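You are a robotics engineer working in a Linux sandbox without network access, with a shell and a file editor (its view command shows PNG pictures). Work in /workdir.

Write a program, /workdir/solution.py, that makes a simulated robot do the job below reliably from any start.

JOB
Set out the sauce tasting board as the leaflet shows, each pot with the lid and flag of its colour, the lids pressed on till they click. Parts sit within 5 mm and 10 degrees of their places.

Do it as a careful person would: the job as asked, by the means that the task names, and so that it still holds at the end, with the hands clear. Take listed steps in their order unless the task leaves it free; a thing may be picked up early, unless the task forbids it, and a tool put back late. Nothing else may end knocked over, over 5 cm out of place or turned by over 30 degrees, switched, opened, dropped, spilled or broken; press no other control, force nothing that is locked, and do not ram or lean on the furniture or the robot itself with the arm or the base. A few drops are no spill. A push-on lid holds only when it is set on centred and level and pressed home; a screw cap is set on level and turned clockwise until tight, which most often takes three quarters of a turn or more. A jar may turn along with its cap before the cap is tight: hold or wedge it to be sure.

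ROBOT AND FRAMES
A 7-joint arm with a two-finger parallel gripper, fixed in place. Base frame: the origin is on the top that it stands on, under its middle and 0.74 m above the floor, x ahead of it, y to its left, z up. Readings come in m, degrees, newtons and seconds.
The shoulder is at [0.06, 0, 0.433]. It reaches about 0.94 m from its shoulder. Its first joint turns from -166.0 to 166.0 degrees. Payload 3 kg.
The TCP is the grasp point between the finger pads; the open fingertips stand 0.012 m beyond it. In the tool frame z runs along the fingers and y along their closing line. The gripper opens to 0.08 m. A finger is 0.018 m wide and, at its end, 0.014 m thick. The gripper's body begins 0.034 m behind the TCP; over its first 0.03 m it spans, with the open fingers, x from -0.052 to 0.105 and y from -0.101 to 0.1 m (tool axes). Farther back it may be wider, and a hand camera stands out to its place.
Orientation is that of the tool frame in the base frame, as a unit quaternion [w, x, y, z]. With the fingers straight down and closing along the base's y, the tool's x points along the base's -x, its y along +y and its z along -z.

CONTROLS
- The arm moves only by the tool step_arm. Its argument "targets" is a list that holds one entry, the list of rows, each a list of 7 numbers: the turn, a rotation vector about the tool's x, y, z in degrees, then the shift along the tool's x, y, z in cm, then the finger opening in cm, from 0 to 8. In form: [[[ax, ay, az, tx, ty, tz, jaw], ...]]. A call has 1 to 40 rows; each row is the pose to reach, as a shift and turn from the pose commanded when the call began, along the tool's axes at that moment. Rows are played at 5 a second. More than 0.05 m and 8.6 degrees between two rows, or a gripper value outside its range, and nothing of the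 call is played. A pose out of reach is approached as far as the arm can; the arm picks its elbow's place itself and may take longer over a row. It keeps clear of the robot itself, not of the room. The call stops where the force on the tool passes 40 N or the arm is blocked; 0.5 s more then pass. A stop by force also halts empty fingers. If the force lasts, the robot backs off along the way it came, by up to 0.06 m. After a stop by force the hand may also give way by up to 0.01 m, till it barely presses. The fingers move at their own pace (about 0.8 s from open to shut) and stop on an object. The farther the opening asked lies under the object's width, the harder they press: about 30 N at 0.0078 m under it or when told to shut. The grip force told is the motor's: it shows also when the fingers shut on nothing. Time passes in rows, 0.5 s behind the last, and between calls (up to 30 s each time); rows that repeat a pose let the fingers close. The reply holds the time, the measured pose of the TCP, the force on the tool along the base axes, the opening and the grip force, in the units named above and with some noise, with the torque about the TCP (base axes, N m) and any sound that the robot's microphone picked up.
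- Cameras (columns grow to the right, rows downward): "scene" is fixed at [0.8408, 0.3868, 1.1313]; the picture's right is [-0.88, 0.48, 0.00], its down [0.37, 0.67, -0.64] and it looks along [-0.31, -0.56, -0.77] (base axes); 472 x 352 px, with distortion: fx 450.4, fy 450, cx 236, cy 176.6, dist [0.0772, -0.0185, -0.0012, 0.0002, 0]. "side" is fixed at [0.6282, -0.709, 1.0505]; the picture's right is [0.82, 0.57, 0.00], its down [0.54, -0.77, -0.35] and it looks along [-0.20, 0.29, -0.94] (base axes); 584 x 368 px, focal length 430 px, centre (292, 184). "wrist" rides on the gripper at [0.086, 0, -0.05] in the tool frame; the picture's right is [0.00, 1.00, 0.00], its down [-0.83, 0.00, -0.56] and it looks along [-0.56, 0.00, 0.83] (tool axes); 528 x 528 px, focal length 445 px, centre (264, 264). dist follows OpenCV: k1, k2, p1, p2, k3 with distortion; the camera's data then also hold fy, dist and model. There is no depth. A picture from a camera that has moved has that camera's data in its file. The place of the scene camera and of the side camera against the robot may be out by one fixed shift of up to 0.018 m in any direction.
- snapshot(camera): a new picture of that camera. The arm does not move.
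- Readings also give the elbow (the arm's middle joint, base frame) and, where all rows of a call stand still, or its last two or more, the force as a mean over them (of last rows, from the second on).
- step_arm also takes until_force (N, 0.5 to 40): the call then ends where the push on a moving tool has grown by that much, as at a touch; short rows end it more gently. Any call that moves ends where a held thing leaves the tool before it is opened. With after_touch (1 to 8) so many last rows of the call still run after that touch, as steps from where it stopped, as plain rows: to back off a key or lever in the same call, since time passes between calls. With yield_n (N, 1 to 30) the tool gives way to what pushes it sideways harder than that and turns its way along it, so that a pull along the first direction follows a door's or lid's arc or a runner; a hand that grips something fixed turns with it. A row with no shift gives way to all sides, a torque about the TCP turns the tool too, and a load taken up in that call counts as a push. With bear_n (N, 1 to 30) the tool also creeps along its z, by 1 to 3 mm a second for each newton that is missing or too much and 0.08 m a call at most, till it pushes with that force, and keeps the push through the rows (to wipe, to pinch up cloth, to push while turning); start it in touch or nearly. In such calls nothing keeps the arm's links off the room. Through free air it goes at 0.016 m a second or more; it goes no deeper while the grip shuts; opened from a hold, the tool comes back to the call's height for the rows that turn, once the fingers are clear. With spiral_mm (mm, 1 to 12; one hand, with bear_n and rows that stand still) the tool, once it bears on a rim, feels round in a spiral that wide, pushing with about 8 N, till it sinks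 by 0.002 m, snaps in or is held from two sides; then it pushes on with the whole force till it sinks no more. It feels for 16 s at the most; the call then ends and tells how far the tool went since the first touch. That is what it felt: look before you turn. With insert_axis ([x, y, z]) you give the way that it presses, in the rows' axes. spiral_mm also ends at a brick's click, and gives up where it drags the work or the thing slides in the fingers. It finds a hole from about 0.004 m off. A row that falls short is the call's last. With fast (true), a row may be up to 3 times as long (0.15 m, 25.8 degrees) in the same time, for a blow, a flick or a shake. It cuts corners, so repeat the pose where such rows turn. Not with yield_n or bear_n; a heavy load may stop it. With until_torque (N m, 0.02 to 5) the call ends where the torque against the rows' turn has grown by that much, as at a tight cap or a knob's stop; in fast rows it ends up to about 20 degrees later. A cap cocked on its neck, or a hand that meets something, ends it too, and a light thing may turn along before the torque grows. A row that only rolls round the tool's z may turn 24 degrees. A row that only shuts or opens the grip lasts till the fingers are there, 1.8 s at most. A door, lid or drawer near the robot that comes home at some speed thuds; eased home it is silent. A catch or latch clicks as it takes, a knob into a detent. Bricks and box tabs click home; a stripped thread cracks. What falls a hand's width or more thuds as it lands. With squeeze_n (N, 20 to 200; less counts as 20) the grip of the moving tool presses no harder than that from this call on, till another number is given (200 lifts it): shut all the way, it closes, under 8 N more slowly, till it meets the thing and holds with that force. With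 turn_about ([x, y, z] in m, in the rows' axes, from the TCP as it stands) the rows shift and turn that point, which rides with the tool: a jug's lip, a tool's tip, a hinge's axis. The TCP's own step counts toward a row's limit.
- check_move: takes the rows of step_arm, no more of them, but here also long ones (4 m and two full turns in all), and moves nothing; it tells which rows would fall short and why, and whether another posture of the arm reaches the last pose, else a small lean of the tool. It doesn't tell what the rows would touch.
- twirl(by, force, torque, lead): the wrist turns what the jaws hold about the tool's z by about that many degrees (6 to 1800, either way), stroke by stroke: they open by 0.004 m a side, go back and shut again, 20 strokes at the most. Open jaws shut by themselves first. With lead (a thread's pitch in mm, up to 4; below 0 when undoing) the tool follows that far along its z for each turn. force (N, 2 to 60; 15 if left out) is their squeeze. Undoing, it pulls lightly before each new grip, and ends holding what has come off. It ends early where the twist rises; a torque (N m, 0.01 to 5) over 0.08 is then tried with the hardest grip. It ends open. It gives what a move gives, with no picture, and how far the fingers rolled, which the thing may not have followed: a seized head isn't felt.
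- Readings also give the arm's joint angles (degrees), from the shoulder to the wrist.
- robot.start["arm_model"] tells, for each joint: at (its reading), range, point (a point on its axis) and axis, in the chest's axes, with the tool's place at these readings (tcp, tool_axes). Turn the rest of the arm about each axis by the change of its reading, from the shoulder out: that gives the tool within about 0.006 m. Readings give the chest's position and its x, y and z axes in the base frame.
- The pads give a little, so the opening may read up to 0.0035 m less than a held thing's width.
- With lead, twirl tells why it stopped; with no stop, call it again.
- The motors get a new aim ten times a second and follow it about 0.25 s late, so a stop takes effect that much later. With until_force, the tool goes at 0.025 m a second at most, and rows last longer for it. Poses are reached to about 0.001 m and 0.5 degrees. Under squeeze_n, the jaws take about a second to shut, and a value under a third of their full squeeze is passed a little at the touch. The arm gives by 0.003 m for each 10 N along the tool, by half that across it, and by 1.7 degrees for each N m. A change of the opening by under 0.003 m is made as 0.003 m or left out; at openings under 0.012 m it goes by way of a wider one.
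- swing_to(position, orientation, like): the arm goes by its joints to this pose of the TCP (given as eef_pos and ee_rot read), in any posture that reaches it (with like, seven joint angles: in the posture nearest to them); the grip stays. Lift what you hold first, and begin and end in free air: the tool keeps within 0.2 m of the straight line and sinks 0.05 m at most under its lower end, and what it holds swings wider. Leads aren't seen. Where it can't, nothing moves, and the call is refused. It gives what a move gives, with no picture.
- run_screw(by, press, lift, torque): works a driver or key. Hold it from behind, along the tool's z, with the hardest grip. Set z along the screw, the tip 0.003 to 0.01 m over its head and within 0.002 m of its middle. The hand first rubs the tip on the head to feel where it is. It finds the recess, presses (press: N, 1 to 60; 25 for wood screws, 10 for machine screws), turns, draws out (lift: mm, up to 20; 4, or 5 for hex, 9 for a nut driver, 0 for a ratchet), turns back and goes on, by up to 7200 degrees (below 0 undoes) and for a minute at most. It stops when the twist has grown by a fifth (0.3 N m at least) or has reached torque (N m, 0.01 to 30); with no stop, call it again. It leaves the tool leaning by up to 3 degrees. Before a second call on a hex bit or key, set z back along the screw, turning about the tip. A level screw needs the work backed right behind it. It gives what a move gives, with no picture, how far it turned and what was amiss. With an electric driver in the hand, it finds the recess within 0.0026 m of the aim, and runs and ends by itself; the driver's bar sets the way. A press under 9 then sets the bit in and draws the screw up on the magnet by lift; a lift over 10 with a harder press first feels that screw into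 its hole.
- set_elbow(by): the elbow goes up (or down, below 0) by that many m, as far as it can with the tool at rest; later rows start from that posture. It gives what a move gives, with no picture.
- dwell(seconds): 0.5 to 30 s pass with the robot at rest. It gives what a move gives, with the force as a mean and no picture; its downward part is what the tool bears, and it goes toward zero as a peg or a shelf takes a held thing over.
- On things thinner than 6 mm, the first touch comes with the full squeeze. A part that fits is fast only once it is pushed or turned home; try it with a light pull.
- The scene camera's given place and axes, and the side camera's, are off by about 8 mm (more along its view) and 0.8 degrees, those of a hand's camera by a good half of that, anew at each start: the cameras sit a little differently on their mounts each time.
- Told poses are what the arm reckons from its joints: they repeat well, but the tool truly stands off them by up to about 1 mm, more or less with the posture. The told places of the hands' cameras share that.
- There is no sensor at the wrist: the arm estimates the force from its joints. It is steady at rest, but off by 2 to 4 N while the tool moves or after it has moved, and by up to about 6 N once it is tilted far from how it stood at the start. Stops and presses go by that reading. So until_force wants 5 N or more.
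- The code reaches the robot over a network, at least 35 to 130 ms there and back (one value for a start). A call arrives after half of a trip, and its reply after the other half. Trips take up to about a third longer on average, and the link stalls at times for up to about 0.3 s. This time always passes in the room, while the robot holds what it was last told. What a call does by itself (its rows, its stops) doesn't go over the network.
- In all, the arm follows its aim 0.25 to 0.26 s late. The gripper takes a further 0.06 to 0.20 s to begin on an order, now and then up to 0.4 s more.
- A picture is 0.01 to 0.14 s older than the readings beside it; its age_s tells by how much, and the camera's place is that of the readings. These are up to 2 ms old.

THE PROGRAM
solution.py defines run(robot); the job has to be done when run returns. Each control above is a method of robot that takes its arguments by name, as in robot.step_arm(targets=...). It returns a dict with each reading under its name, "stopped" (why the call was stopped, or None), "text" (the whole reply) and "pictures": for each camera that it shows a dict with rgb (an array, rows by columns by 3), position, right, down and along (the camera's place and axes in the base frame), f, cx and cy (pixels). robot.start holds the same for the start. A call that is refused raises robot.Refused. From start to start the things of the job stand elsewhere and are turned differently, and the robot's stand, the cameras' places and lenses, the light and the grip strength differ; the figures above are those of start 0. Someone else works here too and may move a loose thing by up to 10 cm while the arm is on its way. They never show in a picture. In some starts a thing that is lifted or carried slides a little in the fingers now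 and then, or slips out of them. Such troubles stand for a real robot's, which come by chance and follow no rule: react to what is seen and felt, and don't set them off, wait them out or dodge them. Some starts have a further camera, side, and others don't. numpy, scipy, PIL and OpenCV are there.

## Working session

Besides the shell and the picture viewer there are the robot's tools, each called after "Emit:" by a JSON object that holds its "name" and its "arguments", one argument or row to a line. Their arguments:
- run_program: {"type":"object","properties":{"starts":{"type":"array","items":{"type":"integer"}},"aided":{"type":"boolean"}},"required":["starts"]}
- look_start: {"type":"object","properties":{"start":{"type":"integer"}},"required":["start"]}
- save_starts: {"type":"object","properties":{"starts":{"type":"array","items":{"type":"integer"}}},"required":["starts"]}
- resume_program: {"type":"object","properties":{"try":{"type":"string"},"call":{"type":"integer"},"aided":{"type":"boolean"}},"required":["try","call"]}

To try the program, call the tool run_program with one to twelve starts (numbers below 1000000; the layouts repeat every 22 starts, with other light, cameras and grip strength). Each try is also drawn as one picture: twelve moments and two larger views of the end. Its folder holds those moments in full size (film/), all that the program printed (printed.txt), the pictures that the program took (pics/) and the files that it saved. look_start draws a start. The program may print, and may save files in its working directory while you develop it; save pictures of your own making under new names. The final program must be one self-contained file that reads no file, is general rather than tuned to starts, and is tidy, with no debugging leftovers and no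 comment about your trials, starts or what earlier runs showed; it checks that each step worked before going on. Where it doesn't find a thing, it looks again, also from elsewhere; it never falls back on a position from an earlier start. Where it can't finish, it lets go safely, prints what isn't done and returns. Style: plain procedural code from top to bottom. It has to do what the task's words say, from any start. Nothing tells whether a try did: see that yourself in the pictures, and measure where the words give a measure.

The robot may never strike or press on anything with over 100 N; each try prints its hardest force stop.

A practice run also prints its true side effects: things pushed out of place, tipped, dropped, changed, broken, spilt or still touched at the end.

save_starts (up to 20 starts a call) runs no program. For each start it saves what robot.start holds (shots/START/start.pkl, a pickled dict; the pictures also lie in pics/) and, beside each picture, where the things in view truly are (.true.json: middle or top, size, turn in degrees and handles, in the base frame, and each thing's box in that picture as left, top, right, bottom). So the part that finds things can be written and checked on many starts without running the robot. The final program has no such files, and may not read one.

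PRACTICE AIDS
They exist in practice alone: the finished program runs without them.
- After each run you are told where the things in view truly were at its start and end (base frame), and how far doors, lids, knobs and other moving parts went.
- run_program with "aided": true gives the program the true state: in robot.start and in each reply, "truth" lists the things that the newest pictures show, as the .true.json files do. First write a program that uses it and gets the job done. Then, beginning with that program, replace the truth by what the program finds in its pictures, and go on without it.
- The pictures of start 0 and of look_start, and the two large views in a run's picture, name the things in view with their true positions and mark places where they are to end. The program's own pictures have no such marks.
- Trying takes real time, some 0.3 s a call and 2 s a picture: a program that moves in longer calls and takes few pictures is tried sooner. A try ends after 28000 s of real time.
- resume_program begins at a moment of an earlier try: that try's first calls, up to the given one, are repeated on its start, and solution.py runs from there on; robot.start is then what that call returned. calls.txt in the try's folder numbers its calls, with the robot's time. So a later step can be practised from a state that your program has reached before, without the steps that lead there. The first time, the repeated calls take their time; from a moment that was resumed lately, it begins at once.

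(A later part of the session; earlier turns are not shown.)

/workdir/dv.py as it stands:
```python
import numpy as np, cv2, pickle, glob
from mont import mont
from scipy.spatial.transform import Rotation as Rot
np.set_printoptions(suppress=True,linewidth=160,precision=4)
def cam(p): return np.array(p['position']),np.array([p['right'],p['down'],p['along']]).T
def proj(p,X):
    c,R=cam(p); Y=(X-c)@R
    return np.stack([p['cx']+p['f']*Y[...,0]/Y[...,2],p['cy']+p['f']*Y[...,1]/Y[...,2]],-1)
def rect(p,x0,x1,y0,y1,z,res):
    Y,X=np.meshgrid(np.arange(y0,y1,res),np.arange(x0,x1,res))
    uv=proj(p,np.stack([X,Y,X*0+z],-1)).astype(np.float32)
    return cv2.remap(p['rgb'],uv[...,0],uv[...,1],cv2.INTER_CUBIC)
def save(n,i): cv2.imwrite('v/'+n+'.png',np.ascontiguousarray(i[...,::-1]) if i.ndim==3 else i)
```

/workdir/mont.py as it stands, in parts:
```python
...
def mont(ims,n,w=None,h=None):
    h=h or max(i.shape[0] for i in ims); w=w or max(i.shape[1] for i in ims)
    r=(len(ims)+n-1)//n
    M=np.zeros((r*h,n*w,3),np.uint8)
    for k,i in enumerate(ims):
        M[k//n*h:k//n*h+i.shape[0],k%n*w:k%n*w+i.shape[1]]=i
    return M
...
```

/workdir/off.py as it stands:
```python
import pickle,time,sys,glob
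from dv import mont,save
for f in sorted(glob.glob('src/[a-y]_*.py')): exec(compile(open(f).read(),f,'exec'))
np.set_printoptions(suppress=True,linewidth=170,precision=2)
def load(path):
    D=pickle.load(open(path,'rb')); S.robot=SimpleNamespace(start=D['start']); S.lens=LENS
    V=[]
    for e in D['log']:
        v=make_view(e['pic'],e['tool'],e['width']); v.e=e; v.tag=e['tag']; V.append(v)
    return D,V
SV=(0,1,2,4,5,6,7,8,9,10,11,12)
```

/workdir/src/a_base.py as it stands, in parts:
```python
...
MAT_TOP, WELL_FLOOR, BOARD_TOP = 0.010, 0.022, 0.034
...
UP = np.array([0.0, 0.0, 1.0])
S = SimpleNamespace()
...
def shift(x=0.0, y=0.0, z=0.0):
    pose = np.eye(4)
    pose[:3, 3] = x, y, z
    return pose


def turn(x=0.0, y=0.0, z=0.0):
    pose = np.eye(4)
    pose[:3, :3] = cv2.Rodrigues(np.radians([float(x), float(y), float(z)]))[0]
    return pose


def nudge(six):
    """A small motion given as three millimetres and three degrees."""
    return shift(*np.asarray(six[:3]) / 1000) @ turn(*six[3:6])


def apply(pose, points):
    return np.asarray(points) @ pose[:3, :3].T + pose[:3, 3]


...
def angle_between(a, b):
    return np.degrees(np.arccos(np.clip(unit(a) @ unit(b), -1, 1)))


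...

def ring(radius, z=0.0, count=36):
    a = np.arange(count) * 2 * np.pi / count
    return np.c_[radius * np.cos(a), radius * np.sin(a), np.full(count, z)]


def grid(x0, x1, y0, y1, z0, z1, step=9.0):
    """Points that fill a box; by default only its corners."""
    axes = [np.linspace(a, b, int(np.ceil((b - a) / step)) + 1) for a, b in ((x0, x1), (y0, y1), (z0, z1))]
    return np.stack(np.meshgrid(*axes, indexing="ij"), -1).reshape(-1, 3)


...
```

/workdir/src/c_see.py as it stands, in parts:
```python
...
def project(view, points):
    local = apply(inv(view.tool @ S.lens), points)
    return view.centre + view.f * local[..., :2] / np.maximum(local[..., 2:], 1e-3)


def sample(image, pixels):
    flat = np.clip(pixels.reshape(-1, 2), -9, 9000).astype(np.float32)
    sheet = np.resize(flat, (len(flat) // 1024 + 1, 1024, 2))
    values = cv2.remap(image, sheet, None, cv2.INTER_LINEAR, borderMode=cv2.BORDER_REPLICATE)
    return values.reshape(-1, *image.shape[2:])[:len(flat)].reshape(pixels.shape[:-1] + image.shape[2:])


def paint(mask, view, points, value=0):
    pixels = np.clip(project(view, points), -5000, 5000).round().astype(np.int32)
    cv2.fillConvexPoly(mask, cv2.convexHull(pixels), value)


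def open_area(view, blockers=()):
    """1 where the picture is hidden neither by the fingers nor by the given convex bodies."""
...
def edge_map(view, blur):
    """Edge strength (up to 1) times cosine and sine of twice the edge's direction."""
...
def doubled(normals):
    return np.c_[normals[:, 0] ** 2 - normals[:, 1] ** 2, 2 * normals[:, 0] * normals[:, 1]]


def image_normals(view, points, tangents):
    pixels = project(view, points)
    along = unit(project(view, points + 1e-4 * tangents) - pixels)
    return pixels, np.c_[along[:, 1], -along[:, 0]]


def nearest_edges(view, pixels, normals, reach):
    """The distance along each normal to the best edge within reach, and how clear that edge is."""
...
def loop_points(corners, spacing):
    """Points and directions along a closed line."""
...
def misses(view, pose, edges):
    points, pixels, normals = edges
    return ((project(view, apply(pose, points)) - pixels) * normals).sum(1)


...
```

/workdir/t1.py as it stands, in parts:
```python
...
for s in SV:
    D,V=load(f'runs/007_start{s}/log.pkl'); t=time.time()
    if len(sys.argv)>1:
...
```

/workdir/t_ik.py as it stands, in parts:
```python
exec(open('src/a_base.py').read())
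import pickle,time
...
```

Emit:
{"name": "resume_program", "arguments": {
  "try": "009_start2",
  "call": 102,
  "aided": true
}}

```text
start 2: the program ran to its end; ended at 145 s after 3 calls; force stops 0; side effects: none; picture: runs/010_start2/film.png
truly, at the start (base frame, m): maple sauce pot middle [0.45, -0.722, 0.031], turned -170.0 degrees; yellow flag middle [0.44, -0.326, 0.05], turned 90.0 degrees; ginger sauce pot middle [0.319, -0.687, 0.031], turned 35.0 degrees; orange flag middle [0.44, -0.462, 0.05], turned 90.0 degrees; chilli sauce pot middle [0.504, -0.574, 0.027], turned -112.0 degrees; red flag middle [0.44, -0.258, 0.05], turned 90.0 degrees; herb sauce pot middle [0.156, -0.638, 0.027], turned -173.0 degrees; green flag middle [0.44, -0.394, 0.05], turned 90.0 degrees; celery cup middle [0.24, -0.597, 0.055], turned 90.0 degrees; carrot cup middle [0.208, -0.722, 0.055], turned -131.0 degrees; board handle middle [0.238, -0.12, 0.046], turned 90.0 degrees; board handle middle [0.238, -0.04, 0.046], turned 90.0 degrees; yellow pot lid middle [0.355, -0.123, 0.016], turned 90.0 degrees; orange pot lid middle [0.471, -0.165, 0.016], turned 145.0 degrees; red pot lid middle [0.355, -0.033, 0.016], turned 90.0 degrees; green pot lid middle [0.445, -0.001, 0.016], turned 147.0 degrees
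truly, at the end (base frame, m): maple sauce pot middle [0.45, -0.722, 0.031], turned -170.0 degrees; yellow flag middle [0.44, -0.326, 0.05], turned 90.0 degrees; ginger sauce pot middle [0.317, -0.397, 0.043], turned 34.0 degrees; orange flag middle [0.271, -0.397, 0.062], turned 90.0 degrees; chilli sauce pot middle [0.504, -0.574, 0.027], turned -112.0 degrees; red flag middle [0.44, -0.258, 0.05], turned 90.0 degrees; herb sauce pot middle [0.156, -0.638, 0.027], turned -173.0 degrees; green flag middle [0.44, -0.394, 0.05], turned 90.0 degrees; celery cup middle [0.24, -0.597, 0.055], turned 90.0 degrees; carrot cup middle [0.208, -0.722, 0.055], turned -131.0 degrees; board handle middle [0.265, -0.1, 0.03], turned 70.0 degrees; board handle middle [0.239, -0.036, 0.046], turned 90.0 degrees; yellow pot lid middle [0.355, -0.123, 0.016], turned 90.0 degrees; orange pot lid middle [0.317, -0.397, 0.062], turned 144.0 degrees; red pot lid middle [0.355, -0.033, 0.016], turned 90.0 degrees; green pot lid middle [0.445, -0.001, 0.016], turned 147.0 degrees
```

```bash
cd /workdir && cat runs/010*/out.txt
```

```text
start [ 238.9 -120.3  173.1] [-0.9, -0.3, -1.7] [0.08, -0.07, -0.08] 0.0127 41.6 None []
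['stopped', 'text', 't', 'eef_pos', 'ee_rot', 'contact_force', 'moment', 'width', 'finger_force', 'joint angles', 'elbow', "joints allow a turn about the tool's z of", 'chest position', 'chest axes', 'truth', 'pictures', 'arm_model']
raised [ 246.6 -120.3  220.8] [-0.2, -0.7, -1.1] [-0.01, 0.0, -0.17] 0.0 32.9 stopped in row 4: the held thing left the tool; the commanded pose is now the measured one ['stopped in row 4: the held thing left the tool; the commanded pose is now the measured one']
t: 142.3
eef_pos: [0.2466, -0.1203, 0.2208]
ee_rot: [-0.173, 0.001, 0.985, -0.003]
contact_force: [-0.2, -0.7, -1.1]
moment: [-0.01, 0.0, -0.17]
width: 0.0
finger_force: 32.9
joint angles: [94.6, 59.2, -96.1, 171.5, 57.8, 66.8, -66.0]
elbow: [0.121, 0.2732, 0.602]
joints allow a turn about the tool's z of: [190.0, -150.0]
chest position: [0.0, 0.0001, 0.4332]
chest axes: [[1.0, 0.0, 0.0], [0.0, 1.0, 0.0], [0.0, 0.0, 1.0]]
stopped in row 4: the held thing left the tool; the commanded pose is now the measured one
dwell [ 246.6 -120.3  220.6] [0.0, -0.8, -0.9] [0.02, 0.02, -0.11] 0.0 32.2 None []
[{'name': 'board handle', 'centre': [0.265, -0.1, 0.03], 'size': [0.014, 0.104, 0.071], 'yaw': 70.0, 'tilt': 87, 'foot_top_z': [0.021, 0.038]}, {'name': 'board handle', 'centre': [0.239, -0.036, 0.046], 'size': [0.014, 0.104, 0.071], 'yaw': 90.0, 'tilt': 9, 'foot_top_z': [0.009, 0.082]}]
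```

```bash
cd /workdir
cat > t2.py <<'EOF'
exec(open('off.py').read())
C=pickle.load(open('cal.pkl','rb'))
ims=[]
for s in SV:
    D,V=load(f'runs/007_start{s}/log.pkl'); S.board,S.lens=C[s]
    for v in V[10:]:
        if sys.argv[1] in v.tag:
            T=[t for t in v.e['truth'] if t['name']==v.tag]
            if not T: continue
            c=project(v,np.array(T[0]['centre']))
            i=cv2.getRectSubPix(v.e['pic']['rgb'],(200,200),tuple(map(float,c))).copy(); cv2.putText(i,f"{s} t{T[0]['tilt']}",(3,14),0,.5,(255,255,0),1); ims.append(i)
print(len(ims)); save('s',mont(ims[:48],8))
EOF
python3 t2.py sauce
```

```text
36
```

View /workdir/v/s.png

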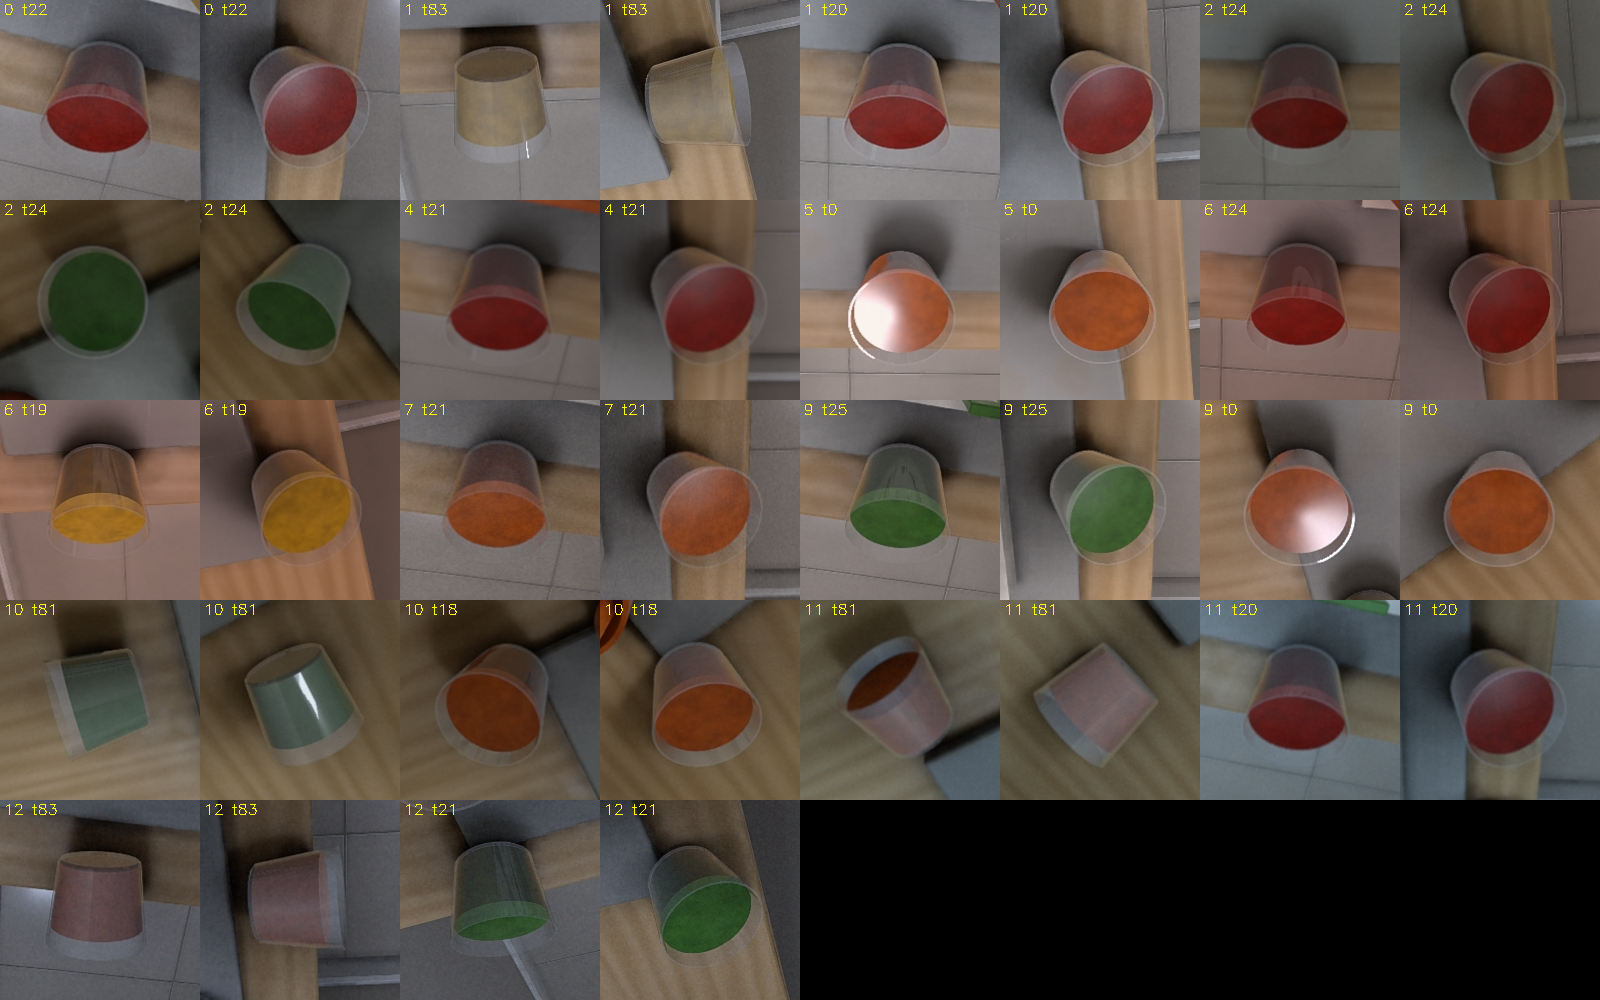

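```bash
cd /workdir && cat > t3.py <<'EOF'
exec(open('off.py').read())
C=pickle.load(open('cal.pkl','rb'))
R={}
for s in SV:
    D,V=load(f'runs/007_start{s}/log.pkl'); S.board,S.lens=C[s]
    def col(P):
        out=[]
        for v in V[:10]:
            px=project(v,P); m=sample(open_area(v),px)>.9
            out.append(sample(v.rgb,px)[m])
        return np.median(np.vstack(out),0)
    w=col(apply(S.board,grid(.09,.14,-.37,.37,.01,.01,.01))); print(s,w, [np.median(sample(v.rgb,project(v,apply(S.board,grid(.1,.13,-.1,.1,.01,.01,.01)))),0).round() for v in V[2:9:3]])
    items={'wood':col(apply(S.board,grid(0.0,.2,-.5,-.42,0,0,.01))),'board':col(apply(S.board,grid(-.07,.07,-.16,.16,.034,.034,.01)))}
    for t in D['start']['truth']:
        c=np.array(t['centre']); n=t['name']; dz={'flag':.028,'pot':.013,'lid':.006,'cup':0,'handle':.028}[n.split()[-1]]
        if t['tilt']>60: dz=0; n+=' lying'
        items[n]=col(c+grid(-.004,.004,-.003,.003,dz-.003,dz+.003,.002)*([0,3,1] if 'flag' in n else 1)@S.board[:3,:3].T)
    for n,c in items.items():
        l=np.log((c+3)/(w+3)); R.setdefault(n,[]).append([l[0]-l[1],l[1]-l[2],l.max()])
for n in sorted(R,key=lambda n:n.split()[-1]):
    a=np.array(R[n]); print(f'{n:26s}',len(a),np.median(a,0),a.min(0),a.max(0))
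EOF
python3 t3.py; python3 t2.py cup; cp v/s.png v/s1.png; python3 t2.py lid; cp v/s.png v/s2.png;  python3 t2.py handle; python3 -c "
import cv2,numpy as np
cv2.imwrite('v/s.png',np.vstack([cv2.imread('v/s1.png')[:400],cv2.imread('v/s2.png')[:400],cv2.imread('v/s.png')[:200]]))"
```

```text
0 [104.83 106.21 110.91] [array([104., 106., 111.], dtype=float32), array([93., 94., 99.], dtype=float32), array([91., 93., 97.], dtype=float32)]
1 [116.8  118.01 122.2 ] [array([118., 121., 127.], dtype=float32), array([ 96.,  97., 101.], dtype=float32), array([110., 111., 117.], dtype=float32)]
2 [91.29 93.98 91.59] [array([ 99., 103., 102.], dtype=float32), array([72., 74., 72.], dtype=float32), array([72., 75., 73.], dtype=float32)]
4 [96.52 93.81 93.44] [array([100.,  98.,  99.], dtype=float32), array([76., 73., 73.], dtype=float32), array([93., 91., 91.], dtype=float32)]
5 [131.56 127.35 126.93] [array([133., 129., 131.], dtype=float32), array([98., 94., 95.], dtype=float32), array([116., 112., 113.], dtype=float32)]
6 [107.48  90.01  86.73] [array([113.,  96.,  94.], dtype=float32), array([81., 67., 65.], dtype=float32), array([97., 82., 80.], dtype=float32)]
7 [97.18 94.18 94.26] [array([93., 91., 93.], dtype=float32), array([81., 79., 79.], dtype=float32), array([90., 88., 89.], dtype=float32)]
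8 [114.65 109.73 110.72] [array([124., 119., 123.], dtype=float32), array([90., 85., 87.], dtype=float32), array([106., 101., 103.], dtype=float32)]
9 [118.12 113.81 113.06] [array([126., 123., 124.], dtype=float32), array([85., 82., 82.], dtype=float32), array([102.,  98.,  99.], dtype=float32)]
10 [87.43 91.19 93.07] [array([92., 96., 99.], dtype=float32), array([71., 74., 75.], dtype=float32), array([81., 84., 86.], dtype=float32)]
11 [ 95.44 109.7  117.8 ] [array([105., 121., 132.], dtype=float32), array([69., 81., 89.], dtype=float32), array([ 89., 103., 113.], dtype=float32)]
12 [78.91 83.28 90.32] [array([ 87.,  93., 103.], dtype=float32), array([54., 57., 62.], dtype=float32), array([66., 70., 76.], dtype=float32)]
board                      12 [ 0.3   0.21 -0.08] [ 0.27  0.18 -0.12] [ 0.31  0.24 -0.05]
carrot cup                 10 [ 0.9   1.17 -0.22] [ 0.77  1.08 -0.52] [1.13 1.46 0.06]
celery cup                 9 [-0.3   0.87 -0.6 ] [-0.38  0.77 -0.91] [-0.22  0.99 -0.42]
yellow flag                12 [0.19 0.6  0.1 ] [0.16 0.45 0.07] [0.22 0.81 0.14]
orange flag                12 [0.5  0.37 0.07] [0.43 0.25 0.  ] [0.6  0.47 0.12]
red flag                   12 [ 0.66  0.05 -0.1 ] [ 0.5  -0.   -0.14] [ 0.8   0.08 -0.05]
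green flag                 12 [-0.19  0.31 -0.22] [-0.29  0.22 -0.32] [-0.12  0.42 -0.13]
board handle               12 [-0.02 -0.09 -0.85] [-0.05 -0.11 -0.96] [ 0.01 -0.06 -0.65]
yellow pot lid             12 [0.21 1.35 0.42] [0.21 0.96 0.34] [0.23 1.48 0.49]
orange pot lid             12 [0.63 0.66 0.49] [0.56 0.49 0.43] [0.74 1.11 0.56]
red pot lid                12 [1.46 0.25 0.08] [0.99 0.01 0.  ] [1.57 0.36 0.24]
green pot lid              12 [-0.46  0.68 -0.02] [-0.55  0.57 -0.12] [-0.41  0.81  0.06]
celery cup lying           3 [-0.57  0.31 -0.04] [-0.59  0.3  -0.09] [-0.57  0.32  0.02]
maple sauce pot lying      1 [0.12 0.27 0.34] [0.12 0.27 0.34] [0.12 0.27 0.34]
carrot cup lying           2 [0.64 0.69 0.43] [0.61 0.53 0.43] [0.66 0.86 0.44]
herb sauce pot lying       1 [-0.14  0.15  0.05] [-0.14  0.15  0.05] [-0.14  0.15  0.05]
ginger sauce pot lying     2 [0.35 0.1  0.32] [0.34 0.1  0.29] [0.36 0.11 0.36]
maple sauce pot            11 [0.2  1.16 0.36] [0.19 0.98 0.27] [0.21 1.26 0.45]
ginger sauce pot           10 [0.66 0.77 0.28] [0.59 0.52 0.23] [0.73 1.   0.42]
chilli sauce pot           12 [1.12 0.14 0.12] [1.01 0.05 0.05] [1.35 0.2  0.19]
herb sauce pot             11 [-0.43  0.66 -0.12] [-0.52  0.59 -0.21] [-0.37  0.79 -0.05]
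wood                       12 [0.17 0.24 0.32] [0.16 0.23 0.25] [0.19 0.27 0.36]
16
26
8
```

View /workdir/v/s.png

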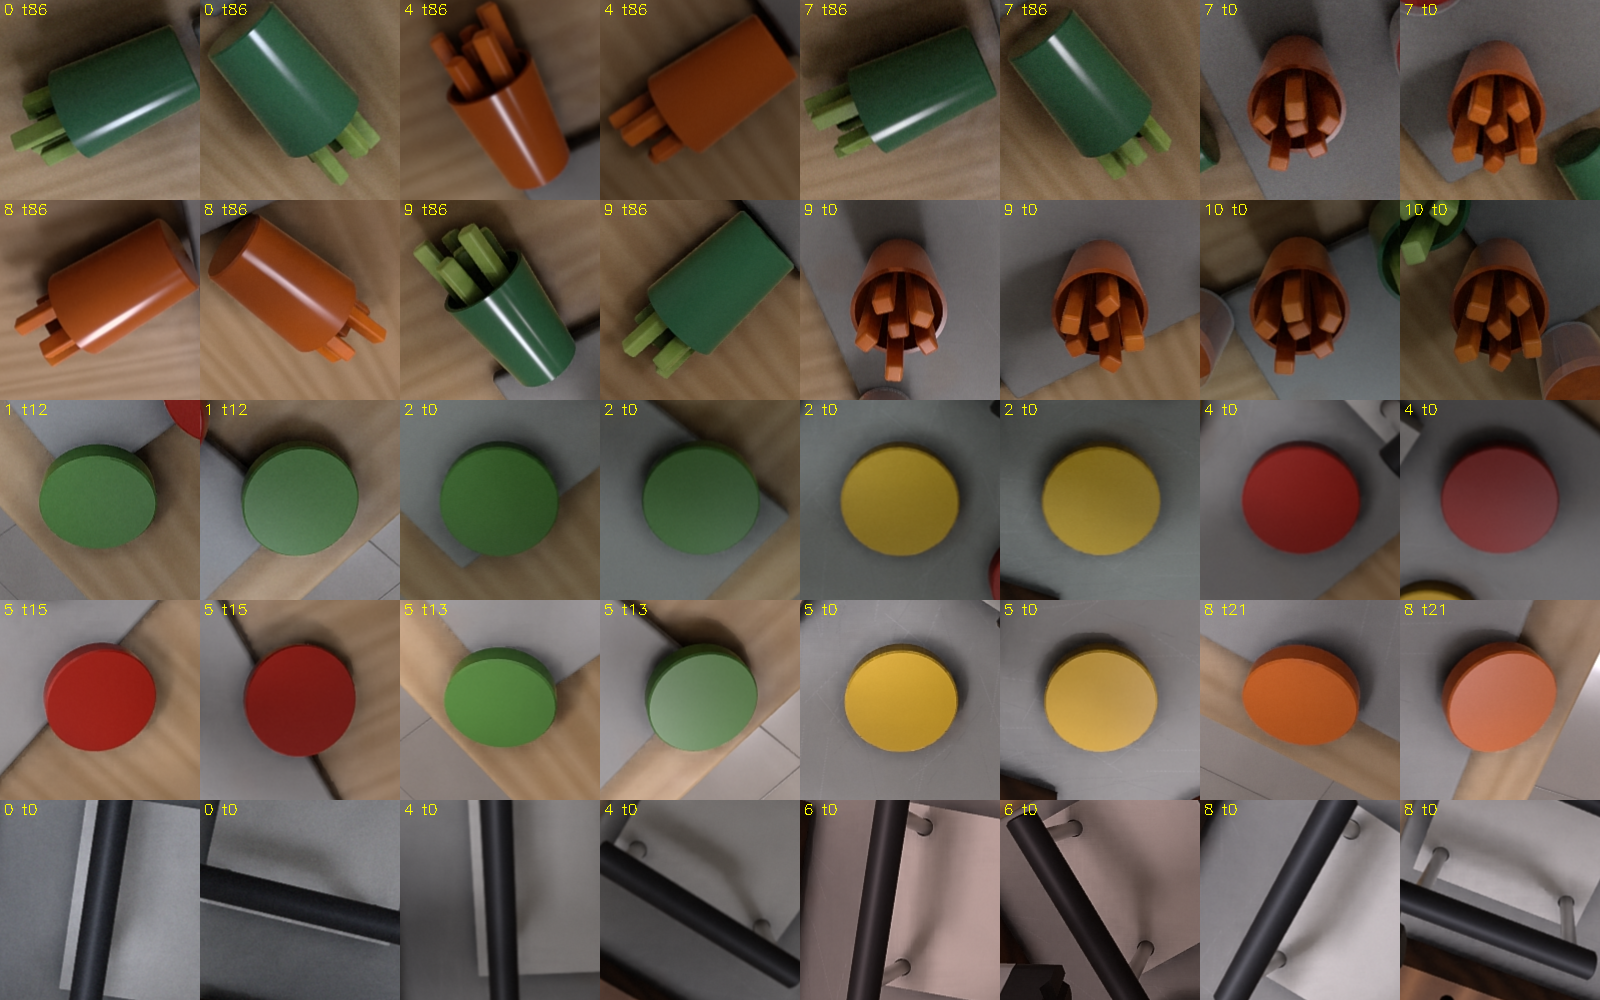

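```bash
cd /workdir && sed -i 's/l=np.log((c+3)\/(w+3)); R.setdefault(n,\[\]).append(\[l\[0\]-l\[1\],l\[1\]-l\[2\],l.max()\])/l=np.log((c+12)\/(w+12)); L=np.exp(2.2*l); R.setdefault(n,[]).append([np.degrees(np.arctan2(L[1]-L[2],L[0]-L[1])),np.ptp(l),l.max()])/; s/; print(s,w, .*$//' t3.py && python3 t3.py
cat > t4.py <<'EOF'
exec(open('off.py').read())
C=pickle.load(open('cal.pkl','rb'))
ims=[]
H={'red':(1,6,.2,.7),'orange':(14,5,.25,.9),'yellow':(58,9,.2,.9),'green':(135,30,.05,.4)}
for s in (1,11,12,6):
    D,V=load(f'runs/007_start{s}/log.pkl'); S.board,S.lens=C[s]
    P=apply(S.board,grid(.09,.14,-.37,.37,.01,.01,.01))
    w=np.median(np.vstack([sample(v.rgb,project(v,P))[sample(open_area(v),project(v,P))>.9] for v in V[:10]]),0)
    G=apply(S.board,grid(-.2,.3,-.56,.56,.028,.028,.002)).reshape(251,-1,3)
    acc=[]
    for v in V[:10]:
        l=np.log((cv2.GaussianBlur(v.rgb,(0,0),1.5)+12)/(w+12)); L=np.exp(2.2*l); h=np.degrees(np.arctan2(L[...,1]-L[...,2],L[...,0]-L[...,1])); sat=np.ptp(l,axis=2)
        like=np.dstack([np.exp(-((h-a)/b)**4)*np.clip((sat-c)/(d-c),0,1)**.5 for a,b,c,d in H.values()]).astype(np.float32)
        px=project(v,G); x=sample(like,px); x[sample(open_area(v),px)<.9]=np.nan; acc.append(x)
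    m=np.nan_to_num(np.nanmean(acc,0))
    ims.append(np.clip(m@np.array([[255,0,0],[0,120,255],[255,255,0],[0,255,0]]),0,255).astype(np.uint8))
save('s',mont(ims,2))
EOF
python3 t4.py 2>/dev/null
```

```text
board                      12 [22.87  0.45 -0.08] [20.24  0.41 -0.11] [24.59  0.48 -0.05]
carrot cup                 10 [10.57  1.56 -0.19] [ 6.89  1.5  -0.46] [13.4   1.71  0.05]
celery cup                 9 [119.85   0.68  -0.54] [113.48   0.64  -0.79] [122.69   0.73  -0.38]
yellow flag                12 [55.86  0.71  0.09] [53.3   0.57  0.06] [59.82  0.89  0.13]
orange flag                12 [15.65  0.77  0.06] [13.99  0.61  0.  ] [17.76  0.92  0.11]
red flag                   12 [ 2.13  0.62 -0.09] [ 0.2   0.47 -0.13] [ 4.26  0.69 -0.04]
green flag                 12 [124.57   0.28  -0.2 ] [118.96   0.2   -0.29] [127.7    0.36  -0.12]
board handle               12 [-102.96    0.09   -0.76] [-110.93    0.07   -0.82] [-93.33   0.11  -0.59]
yellow pot lid             12 [58.99  1.39  0.39] [57.03  1.07  0.32] [60.34  1.48  0.46]
orange pot lid             12 [15.8   1.14  0.45] [12.5  1.   0.4] [19.16  1.58  0.53]
red pot lid                12 [1.29 1.41 0.07] [0.39 0.89 0.  ] [1.44 1.59 0.22]
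green pot lid              12 [129.61   0.6   -0.02] [128.3    0.51  -0.11] [130.27   0.71   0.05]
celery cup lying           3 [145.65   0.51  -0.03] [145.5    0.5   -0.09] [146.47   0.53   0.01]
maple sauce pot lying      1 [56.36  0.37  0.32] [56.36  0.37  0.32] [56.36  0.37  0.32]
carrot cup lying           2 [14.99  1.19  0.41] [14.57  1.03  0.41] [15.41  1.36  0.41]
herb sauce pot lying       1 [133.07   0.14   0.05] [133.07   0.14   0.05] [133.07   0.14   0.05]
ginger sauce pot lying     2 [10.37  0.42  0.3 ] [9.62 0.42 0.27] [11.12  0.42  0.33]
maple sauce pot            11 [59.89  1.21  0.34] [58.9   1.09  0.25] [61.84  1.3   0.43]
ginger sauce pot           10 [15.11  1.26  0.26] [13.05  1.07  0.21] [17.18  1.46  0.4 ]
chilli sauce pot           12 [1.53 1.09 0.11] [0.62 0.98 0.04] [2.31 1.28 0.18]
herb sauce pot             11 [128.56   0.58  -0.11] [127.2    0.53  -0.19] [130.3    0.68  -0.05]
wood                       12 [43.26  0.39  0.3 ] [39.4   0.36  0.23] [45.29  0.42  0.34]
```

View /workdir/v/s.png

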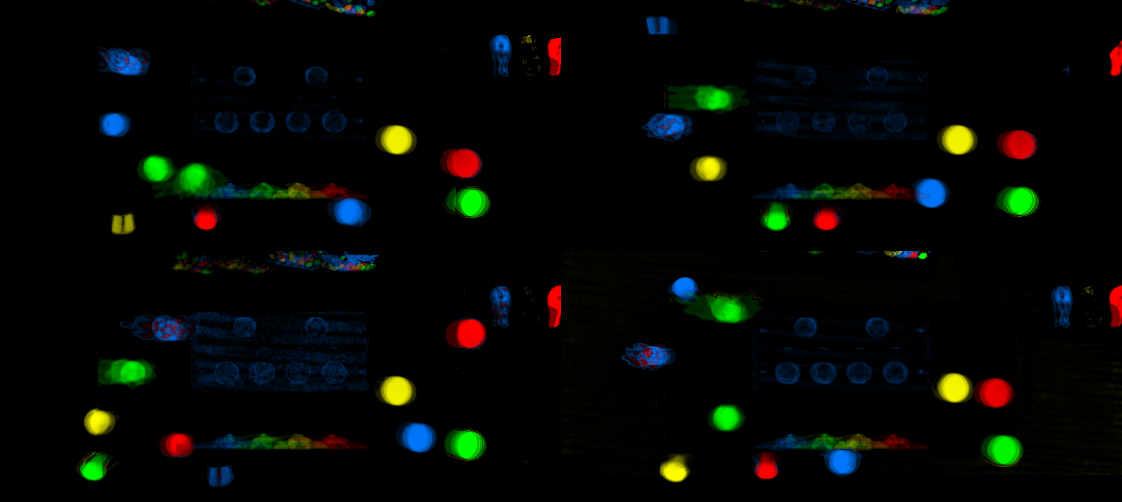

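```bash
cd /workdir
python3 - <<'EOF'
s=open('src/c_see.py').read()
a=s.index('def sample'); b=s.index('def paint')
s=s[:a]+'''def sample(image, pixels):
    sheet = pixels.reshape(-1, *pixels.shape[-2:]).astype(np.float32, copy=False)
    values = cv2.remap(image, sheet, None, cv2.INTER_LINEAR, borderMode=cv2.BORDER_REPLICATE)
    return values.reshape(pixels.shape[:-1] + image.shape[2:])


'''+s[b:]
s=s.replace("def ring(radius, z=0.0, count=36)","def ring(radius, z=0.0, count=60)")
open('src/c_see.py','w').write(s)
s=open('src/a_base.py').read()
s=s.replace("def ring(radius, z=0.0, count=36)","def ring(radius, z=0.0, count=60)")
s=s.replace('''def grid(''','''def cone(low_radius, high_radius, low, high):
    return np.vstack([ring(low_radius, low), ring(high_radius, high)])


def grid(''')
open('src/a_base.py','w').write(s)
EOF
cat > src/d_parts.py <<'EOF'

# ---------------------------------------------------------------- finding the parts

BODIES = {"pot": [cone(0.020, 0.0255, 0, 0.042), ring(0.0235, 0.034)],
          "lid": [cone(0.029, 0.029, 0, 0.012), ring(0.029, 0.012)],
          "cup": [cone(0.0185, 0.023, 0, 0.062), ring(0.023, 0.062)],
          "flag": [grid(-0.002, 0.002, -0.018, 0.018, 0.056, 0.08), grid(-0.002, 0.002, -0.005, 0.005, 0, 0.056)],
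          "handle": [apply(shift(z=0.064) @ turn(y=90), cone(0.007, 0.007, -0.052, 0.052)),
                     *(cone(0.004, 0.004, 0, 0.057) + [x, 0, 0] for x in (-0.04, 0.04))]}
HEART = {"pot": 0.028, "lid": 0.008, "cup": 0.04, "flag": 0.064, "handle": 0.064}
ROUND = ("pot", "lid", "cup")
HUES = {"red": (1, 6, 0.2, 0.7), "orange": (13.5, 6, 0.3, 0.9), "yellow": (59, 9, 0.2, 0.9), "green": (133, 30, 0.05, 0.4)}


def heart(part):
    """The middle of the part's coloured bulk."""
    return apply(part.pose, UP * HEART[part.kind])


def balance(views):
    """Takes the grey mat as the measure of colour."""
    points = apply(S.board, grid(0.09, 0.14, -0.37, 0.37, MAT_TOP, MAT_TOP, 0.01))
    seen = [(view, project(view, points)) for view in views]
    S.grey = np.median(np.vstack([sample(view.rgb, at)[sample(open_area(view), at) > 0.9] for view, at in seen]), 0)


def likeness(view, colour):
    """How much each pixel looks like the colour. Hue in linear light is not changed by glare or clear walls."""
    if colour not in view.maps:
        level = np.log((cv2.GaussianBlur(view.rgb, (0, 0), 1) + 12) / (S.grey + 12))
        red, green, blue = np.exp(2.2 * level).transpose(2, 0, 1)
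        hue, vivid = np.degrees(np.arctan2(green - blue, red - green)), np.ptp(level, axis=2)
        for name, (middle, spread, pale, full) in HUES.items():
            view.maps[name] = np.exp(-(((hue - middle) / spread) ** 2) ** 2) * np.clip((vivid - pale) / (full - pale), 0, 1) ** 0.5
        view.maps["black"] = np.clip(-1.2 - 3 * level[..., 1], 0, 1) * np.clip(20 * (level[..., 2] - level[..., 0]), 0, 1)
    return view.maps[colour]


def outline(view, kind, pose, spacing):
    """Points on the part's visible outline: in its own frame, in the picture, and their outward normals."""
    hulls = [body[cv2.convexHull(project(view, apply(pose, body)).astype(np.float32), returnPoints=False)[:, 0]]
             for body in BODIES[kind]]
    lines = np.vstack([loop_points(hull, spacing) for hull in hulls])
    return lines[:, :3], *image_normals(view, apply(pose, lines[:, :3]), lines[:, 3:] @ pose[:3, :3].T)


def showing(views, point):
    return [view for view in views if sample(view.mask, project(view, point + ring(0.015, 0, 6))).mean() > 0.6]


def rough_poses(part, views, poses, reach, step):
    """Slides each pose about to where edges and colour fit its outline best; the best poses first."""
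    slides = grid(-reach, reach, -reach, reach, -reach, reach, step)
    slides = slides[norm(slides, axis=1) < 1.15 * reach]
    centre = apply(poses[0], UP * HEART[part.kind])
    match = np.zeros((len(poses), len(slides)))
    for view in views:
        moves = (project(view, centre + slides) - project(view, centre)).astype(np.float32)[:, None]
        blur = max(1.0, round(0.5 * step * view.f / norm(centre - (view.tool @ S.lens)[:3, 3])))
        like = cv2.GaussianBlur(likeness(view, part.colour), (0, 0), 1.5 * blur)
        rims = [cv2.Sobel(like, cv2.CV_32F, *order, scale=-0.4 * blur) for order in ((1, 0), (0, 1))]
        cues = np.dstack([edge_map(view, blur), *rims]) * view.mask[..., None]
        for k, pose in enumerate(poses):
            _, pixels, normals = outline(view, part.kind, pose, 0.006)
            seen = sample(cues, pixels.astype(np.float32) + moves).reshape(len(slides), -1)
            match[k] += seen @ np.c_[doubled(normals), normals].astype(np.float32).ravel() / len(pixels)
    return [shift(*slides[match[k].argmax()]) @ poses[k] for k in np.argsort(-match.max(1))]


def settle(lines, views, pose, pivot, slack, reaches):
    """Pulls a model's lines onto the edges in the pictures. It may move about the pivot by the slack (mm, degrees)."""
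    values, weights = np.zeros(6), 1 / np.array(slack, float)
    start = inv(pivot) @ pose
    for reach in reaches:
        edges = [find_edges(view, *lines(view, pose), reach) for view in views]
        for _ in range(2):
            left, *moved = (np.concatenate([misses(view, pivot @ nudge(values + step) @ start, found)
                                            for view, found in zip(views, edges)]) for step in np.eye(7, 6, -1) * 0.01)
            slope, trust = (np.array(moved) - left) / 0.01, 0.5 / (1 + (3 * left / reach) ** 2)
            values -= np.linalg.solve(slope * trust @ slope.T + np.diag(weights ** 2), slope * trust @ left + weights ** 2 * values)
        pose = pivot @ nudge(values) @ start
    return pose


def find_edges(view, points, pixels, normals, reach):
    offsets, clear = nearest_edges(view, pixels, normals, reach)
    keep = (sample(view.mask, pixels) > 0.9) & (clear > 0.1)
    return points[keep], (pixels + offsets[:, None] * normals)[keep], (normals * clear[:, None])[keep]


def fitness(part, views, pose):
    """From 0 to 1: how much of the outline lies on edges, provided that the part's colour shows within it."""
    edges, counts, colour = 0, 20, []
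    for view in views:
        _, pixels, normals = outline(view, part.kind, pose, 0.003)
        seen = sample(view.mask, pixels)
        edges += (sample(edge_map(view, 1.0), pixels) * doubled(normals)).sum(1) @ seen
        counts += seen.sum()
        core = project(view, apply(pose, UP * HEART[part.kind] * 0.5 + BODIES[part.kind][0] * 0.5))
        colour.append(sample(likeness(view, part.colour), core).mean())
    return edges / counts * min(1, np.mean(colour) / 0.15)


def fit(part, views, poses, reach=0.012, tries=4):
    """The best pose near any of the given ones, and its fitness."""
    best = (0, None)
    for pose in rough_poses(part, views[:5], poses, reach, 0.003)[:tries]:
        pose = settle(lambda view, at: outline(view, part.kind, at, 0.003), views, pose,
                      pose @ shift(z=HEART[part.kind]), [5, 5, 5, 15, 15, 0.1 if part.kind in ROUND else 15], (5, 4, 3, 2, 1.5))
        best = max(best, (fitness(part, views, pose), pose), key=lambda found: found[0])
    return best


def attitudes(kind):
    """Ways that a part may stand or lie, about 20 degrees apart."""
    return [turn(z=heading) @ turn(y=tilt) @ turn(z=roll) for tilt in np.arange(0, 181, 18)
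            for heading in np.linspace(0, 360, 1 + int(19 * np.sin(np.radians(tilt))), endpoint=False)
            for roll in ([0] if kind in ROUND else range(0, 180, 30))]


def colour_spots(part, views):
    """Places where the pictures agree on the part's colour, the clearest first."""
    space = apply(S.station, grid(-0.3, 0.34, -0.64, 0.64, 0.002, 0.098, 0.004001)).reshape(161, -1, 3)
    votes, seen = 0, 0.7
    for view in views:
        values = sample(np.dstack([likeness(view, part.colour) * view.mask, view.mask]), project(view, space))
        votes, seen = votes + values[..., 0], seen + values[..., 1]
    agreed = ndimage.gaussian_filter((votes / seen).reshape(161, 321, -1) ** 2, 2.5 if part.kind in ROUND else 1.5)
    peaks = np.flatnonzero((agreed == ndimage.maximum_filter(agreed, 9)) & (agreed > 0.01))
    peaks = peaks[np.argsort(-agreed.ravel()[peaks])]
    return space.reshape(-1, 3)[peaks], agreed.ravel()[peaks]

EOF
cat >> off.py <<'EOF'
NAMES={'maple':'yellow','ginger':'orange','chilli':'red','herb':'green','celery':'green','carrot':'orange','board':'black'}
def kc(n): w=n.split(); return w[-1],NAMES.get(w[0],w[0])
MID={'pot':.021,'lid':.006,'cup':.0455,'flag':.04,'handle':.0355}
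def draw(v,kind,pose,size=None,z=3):
    _,px,n=outline(v,kind,pose,0.003); c=(px.min(0)+px.max(0))/2; size=size or int(np.ptp(px,axis=0).max()+30); z=400/size
    i=cv2.warpAffine(v.e['pic']['rgb'],np.array([[z,0,200-z*c[0]],[0,z,200-z*c[1]]]),(400,400),flags=cv2.INTER_CUBIC)
    for p in (px-c)*z+200: cv2.circle(i,tuple(np.clip(p,-999,999).round().astype(int).tolist()),1,(0,255,255),-1)
    return i
EOF
cat > t5.py <<'EOF'
exec(open('off.py').read())
C=pickle.load(open('cal.pkl','rb')); OUT={}
for s in map(int,sys.argv[1:]):
    D,V=load(f'runs/007_start{s}/log.pkl'); S.board,S.lens=C[s]; S.station=S.board; V=V[:10]; balance(V)
    for v in V: v.mask=open_area(v)
    T={}
    for v in V:
        for t in v.e['truth']: T[t['name']]=t
    for t in T.values():
        kind,col=kc(t['name']); part=SimpleNamespace(kind=kind,colour=col); t0=time.time()
        sp,val=colour_spots(part,V); t1=time.time(); o=[]
        for p,a in list(zip(sp,val))[:6]:
            vs=showing(V[::-1],p)
            if len(vs)<2: continue
            R=attitudes(kind) if kind in ROUND else [shift(*-S.board[:3,3])@S.board]
            sc,pose=fit(part,vs,[shift(*p)@r@shift(z=-HEART[kind]) for r in R],0.015)
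            if pose is None: continue
            d=(apply(pose,UP*MID[kind])-t['centre'])*1000
            if norm(p-t['centre'])<.045: o.append(f"[{sc:.2f} a{a:.2f} n{len(vs)} seed{norm(p-apply(pose,UP*HEART[kind]))*1000:.0f} d{d.round(1)} t{angle_between(pose[:3,2],UP):.0f}/{t['tilt']}]"); OUT[s,t['name']]=pose
            else: o.append(f'{sc:.2f}')
        print(s,col,kind,f'{t1-t0:.1f} {time.time()-t1:.1f}s',' '.join(o))
pickle.dump(OUT,open(f'poses{sys.argv[1]}.pkl','wb'))
EOF
export OMP_NUM_THREADS=1; python3 t5.py 0 > o1.txt 2>&1 & python3 t5.py 1 >o2.txt 2>&1; wait; cat o1.txt o2.txt
```

```text
0 yellow pot 1.1 5.6s 0.61 [0.71 a0.44 n5 seed8 d[ 1.4 -0.1 -1.8] t1/0] 0.33 0.20 0.18 0.13
0 yellow flag 0.7 0.4s 0.01 0.01 [0.55 a0.27 n5 seed9 d[0.7 0.5 0.4] t1/0] 0.19 0.03 0.11
0 orange pot 0.8 4.5s 0.59 [0.69 a0.58 n4 seed3 d[ 1.2 -0.3 -2.4] t1/0] 0.49 0.35 0.34 0.38
0 orange flag 0.7 0.3s 0.07 0.11 0.28 0.24 [0.56 a0.32 n6 seed4 d[ 1.3  0.5 -1.3] t0/0]
0 red pot 0.8 3.6s 0.60 [0.57 a0.53 n5 seed5 d[ 1.3  0.2 -1.8] t23/22] 0.29 0.19 0.31
0 red flag 0.8 0.2s 0.13 [0.54 a0.30 n7 seed4 d[ 1.   0.2 -1.2] t0/0] 0.23
0 green pot 0.8 4.9s [0.72 a0.68 n6 seed7 d[ 0.8 -0.1 -1.6] t2/0] 0.59 0.40 0.28 0.28 0.35
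0 green flag 0.7 0.4s 0.14 0.01 0.24 [0.54 a0.31 n5 seed10 d[ 1.1  0.6 -1. ] t0/0] 0.25 0.13
0 green cup 0.7 5.2s 0.74 0.55 [0.56 a0.57 n4 seed19 d[-0.1  1.9 -1.6] t91/86] 0.24 0.43 0.37
0 orange cup 0.8 4.9s 0.58 0.71 0.51 0.36 0.27 0.54
0 black handle 0.7 0.2s 0.04 0.11 [0.48 a0.32 n3 seed15 d[ 0.1  0.3 -1.3] t1/0]
0 yellow lid 0.7 5.5s [0.95 a0.75 n7 seed6 d[ 0.6  0.4 -1.8] t0/0] 0.56 0.37 0.38 0.20 0.20
0 orange lid 0.7 4.6s [0.86 a0.75 n7 seed12 d[ 0.3  0.1 -1.1] t18/18] 0.50 0.45 0.47 0.41 0.41
0 red lid 0.8 3.7s [0.90 a0.64 n3 seed12 d[ 0.4  0.  -2.3] t19/19] 0.40 0.38 0.42 0.39
0 green lid 0.8 4.8s 0.58 [0.89 a0.65 n3 seed10 d[ 0.6  0.5 -2.2] t14/14] 0.40 0.37 0.42 0.39
1 yellow pot 1.1 4.2s 0.58 0.31 [0.39 a0.14 n4 seed18 d[ 0.3 -0.4 -2. ] t82/83] 0.17 0.23 0.11
1 yellow flag 0.7 0.3s 0.32 [0.56 a0.33 n4 seed6 d[-0.3 -0.6 -1.9] t1/0] 0.04 0.04 0.04 0.24
1 orange pot 0.7 4.8s 0.64 [0.81 a0.62 n5 seed6 d[-0.6 -1.  -0.7] t1/0] 0.48 0.32 0.32 0.47
1 orange flag 0.7 0.3s 0.04 0.09 0.25 0.08 0.29 0.26
1 red pot 0.7 3.8s 0.56 [0.58 a0.56 n6 seed4 d[ 0.3 -0.6 -0.5] t21/20] 0.26 0.28 0.37
1 red flag 0.7 0.2s 0.10 0.16 [0.58 a0.31 n7 seed4 d[-0.1 -0.6 -0.7] t0/0] 0.24
1 green pot 0.7 4.2s [0.66 a0.66 n6 seed3 d[-0.4 -1.  -1.2] t2/0] 0.61 0.48 0.33 0.26
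1 green flag 0.7 0.4s 0.08 0.16 0.12 [0.56 a0.34 n5 seed6 d[-0.3 -0.7 -1.7] t1/0] 0.22 0.13
1 green cup 0.7 4.4s 0.70 0.58 [0.72 a0.62 n7 seed3 d[-0.6 -0.7  0.8] t1/0] 0.23 0.40
1 orange cup 0.8 5.1s 0.58 0.74 0.44 0.33 0.31 0.51
1 black handle 0.7 0.1s 0.06
1 yellow lid 0.7 4.0s [0.96 a0.69 n6 seed14 d[-0.1 -0.7 -1.8] t0/0] 0.41 0.37 0.28 0.34 0.20
1 orange lid 0.7 4.9s [0.92 a0.75 n7 seed9 d[-0.8 -0.8 -1.1] t14/13] 0.60 0.46 0.47 0.38 0.50
1 red lid 0.6 3.8s [0.92 a0.58 n4 seed13 d[ 0.  -0.7 -2. ] t1/0] 0.41 0.40 0.46 0.42
1 green lid 0.8 4.1s 0.57 [0.90 a0.65 n3 seed8 d[ 0.5 -0.4 -2.3] t12/12] 0.32 0.40 0.31
```

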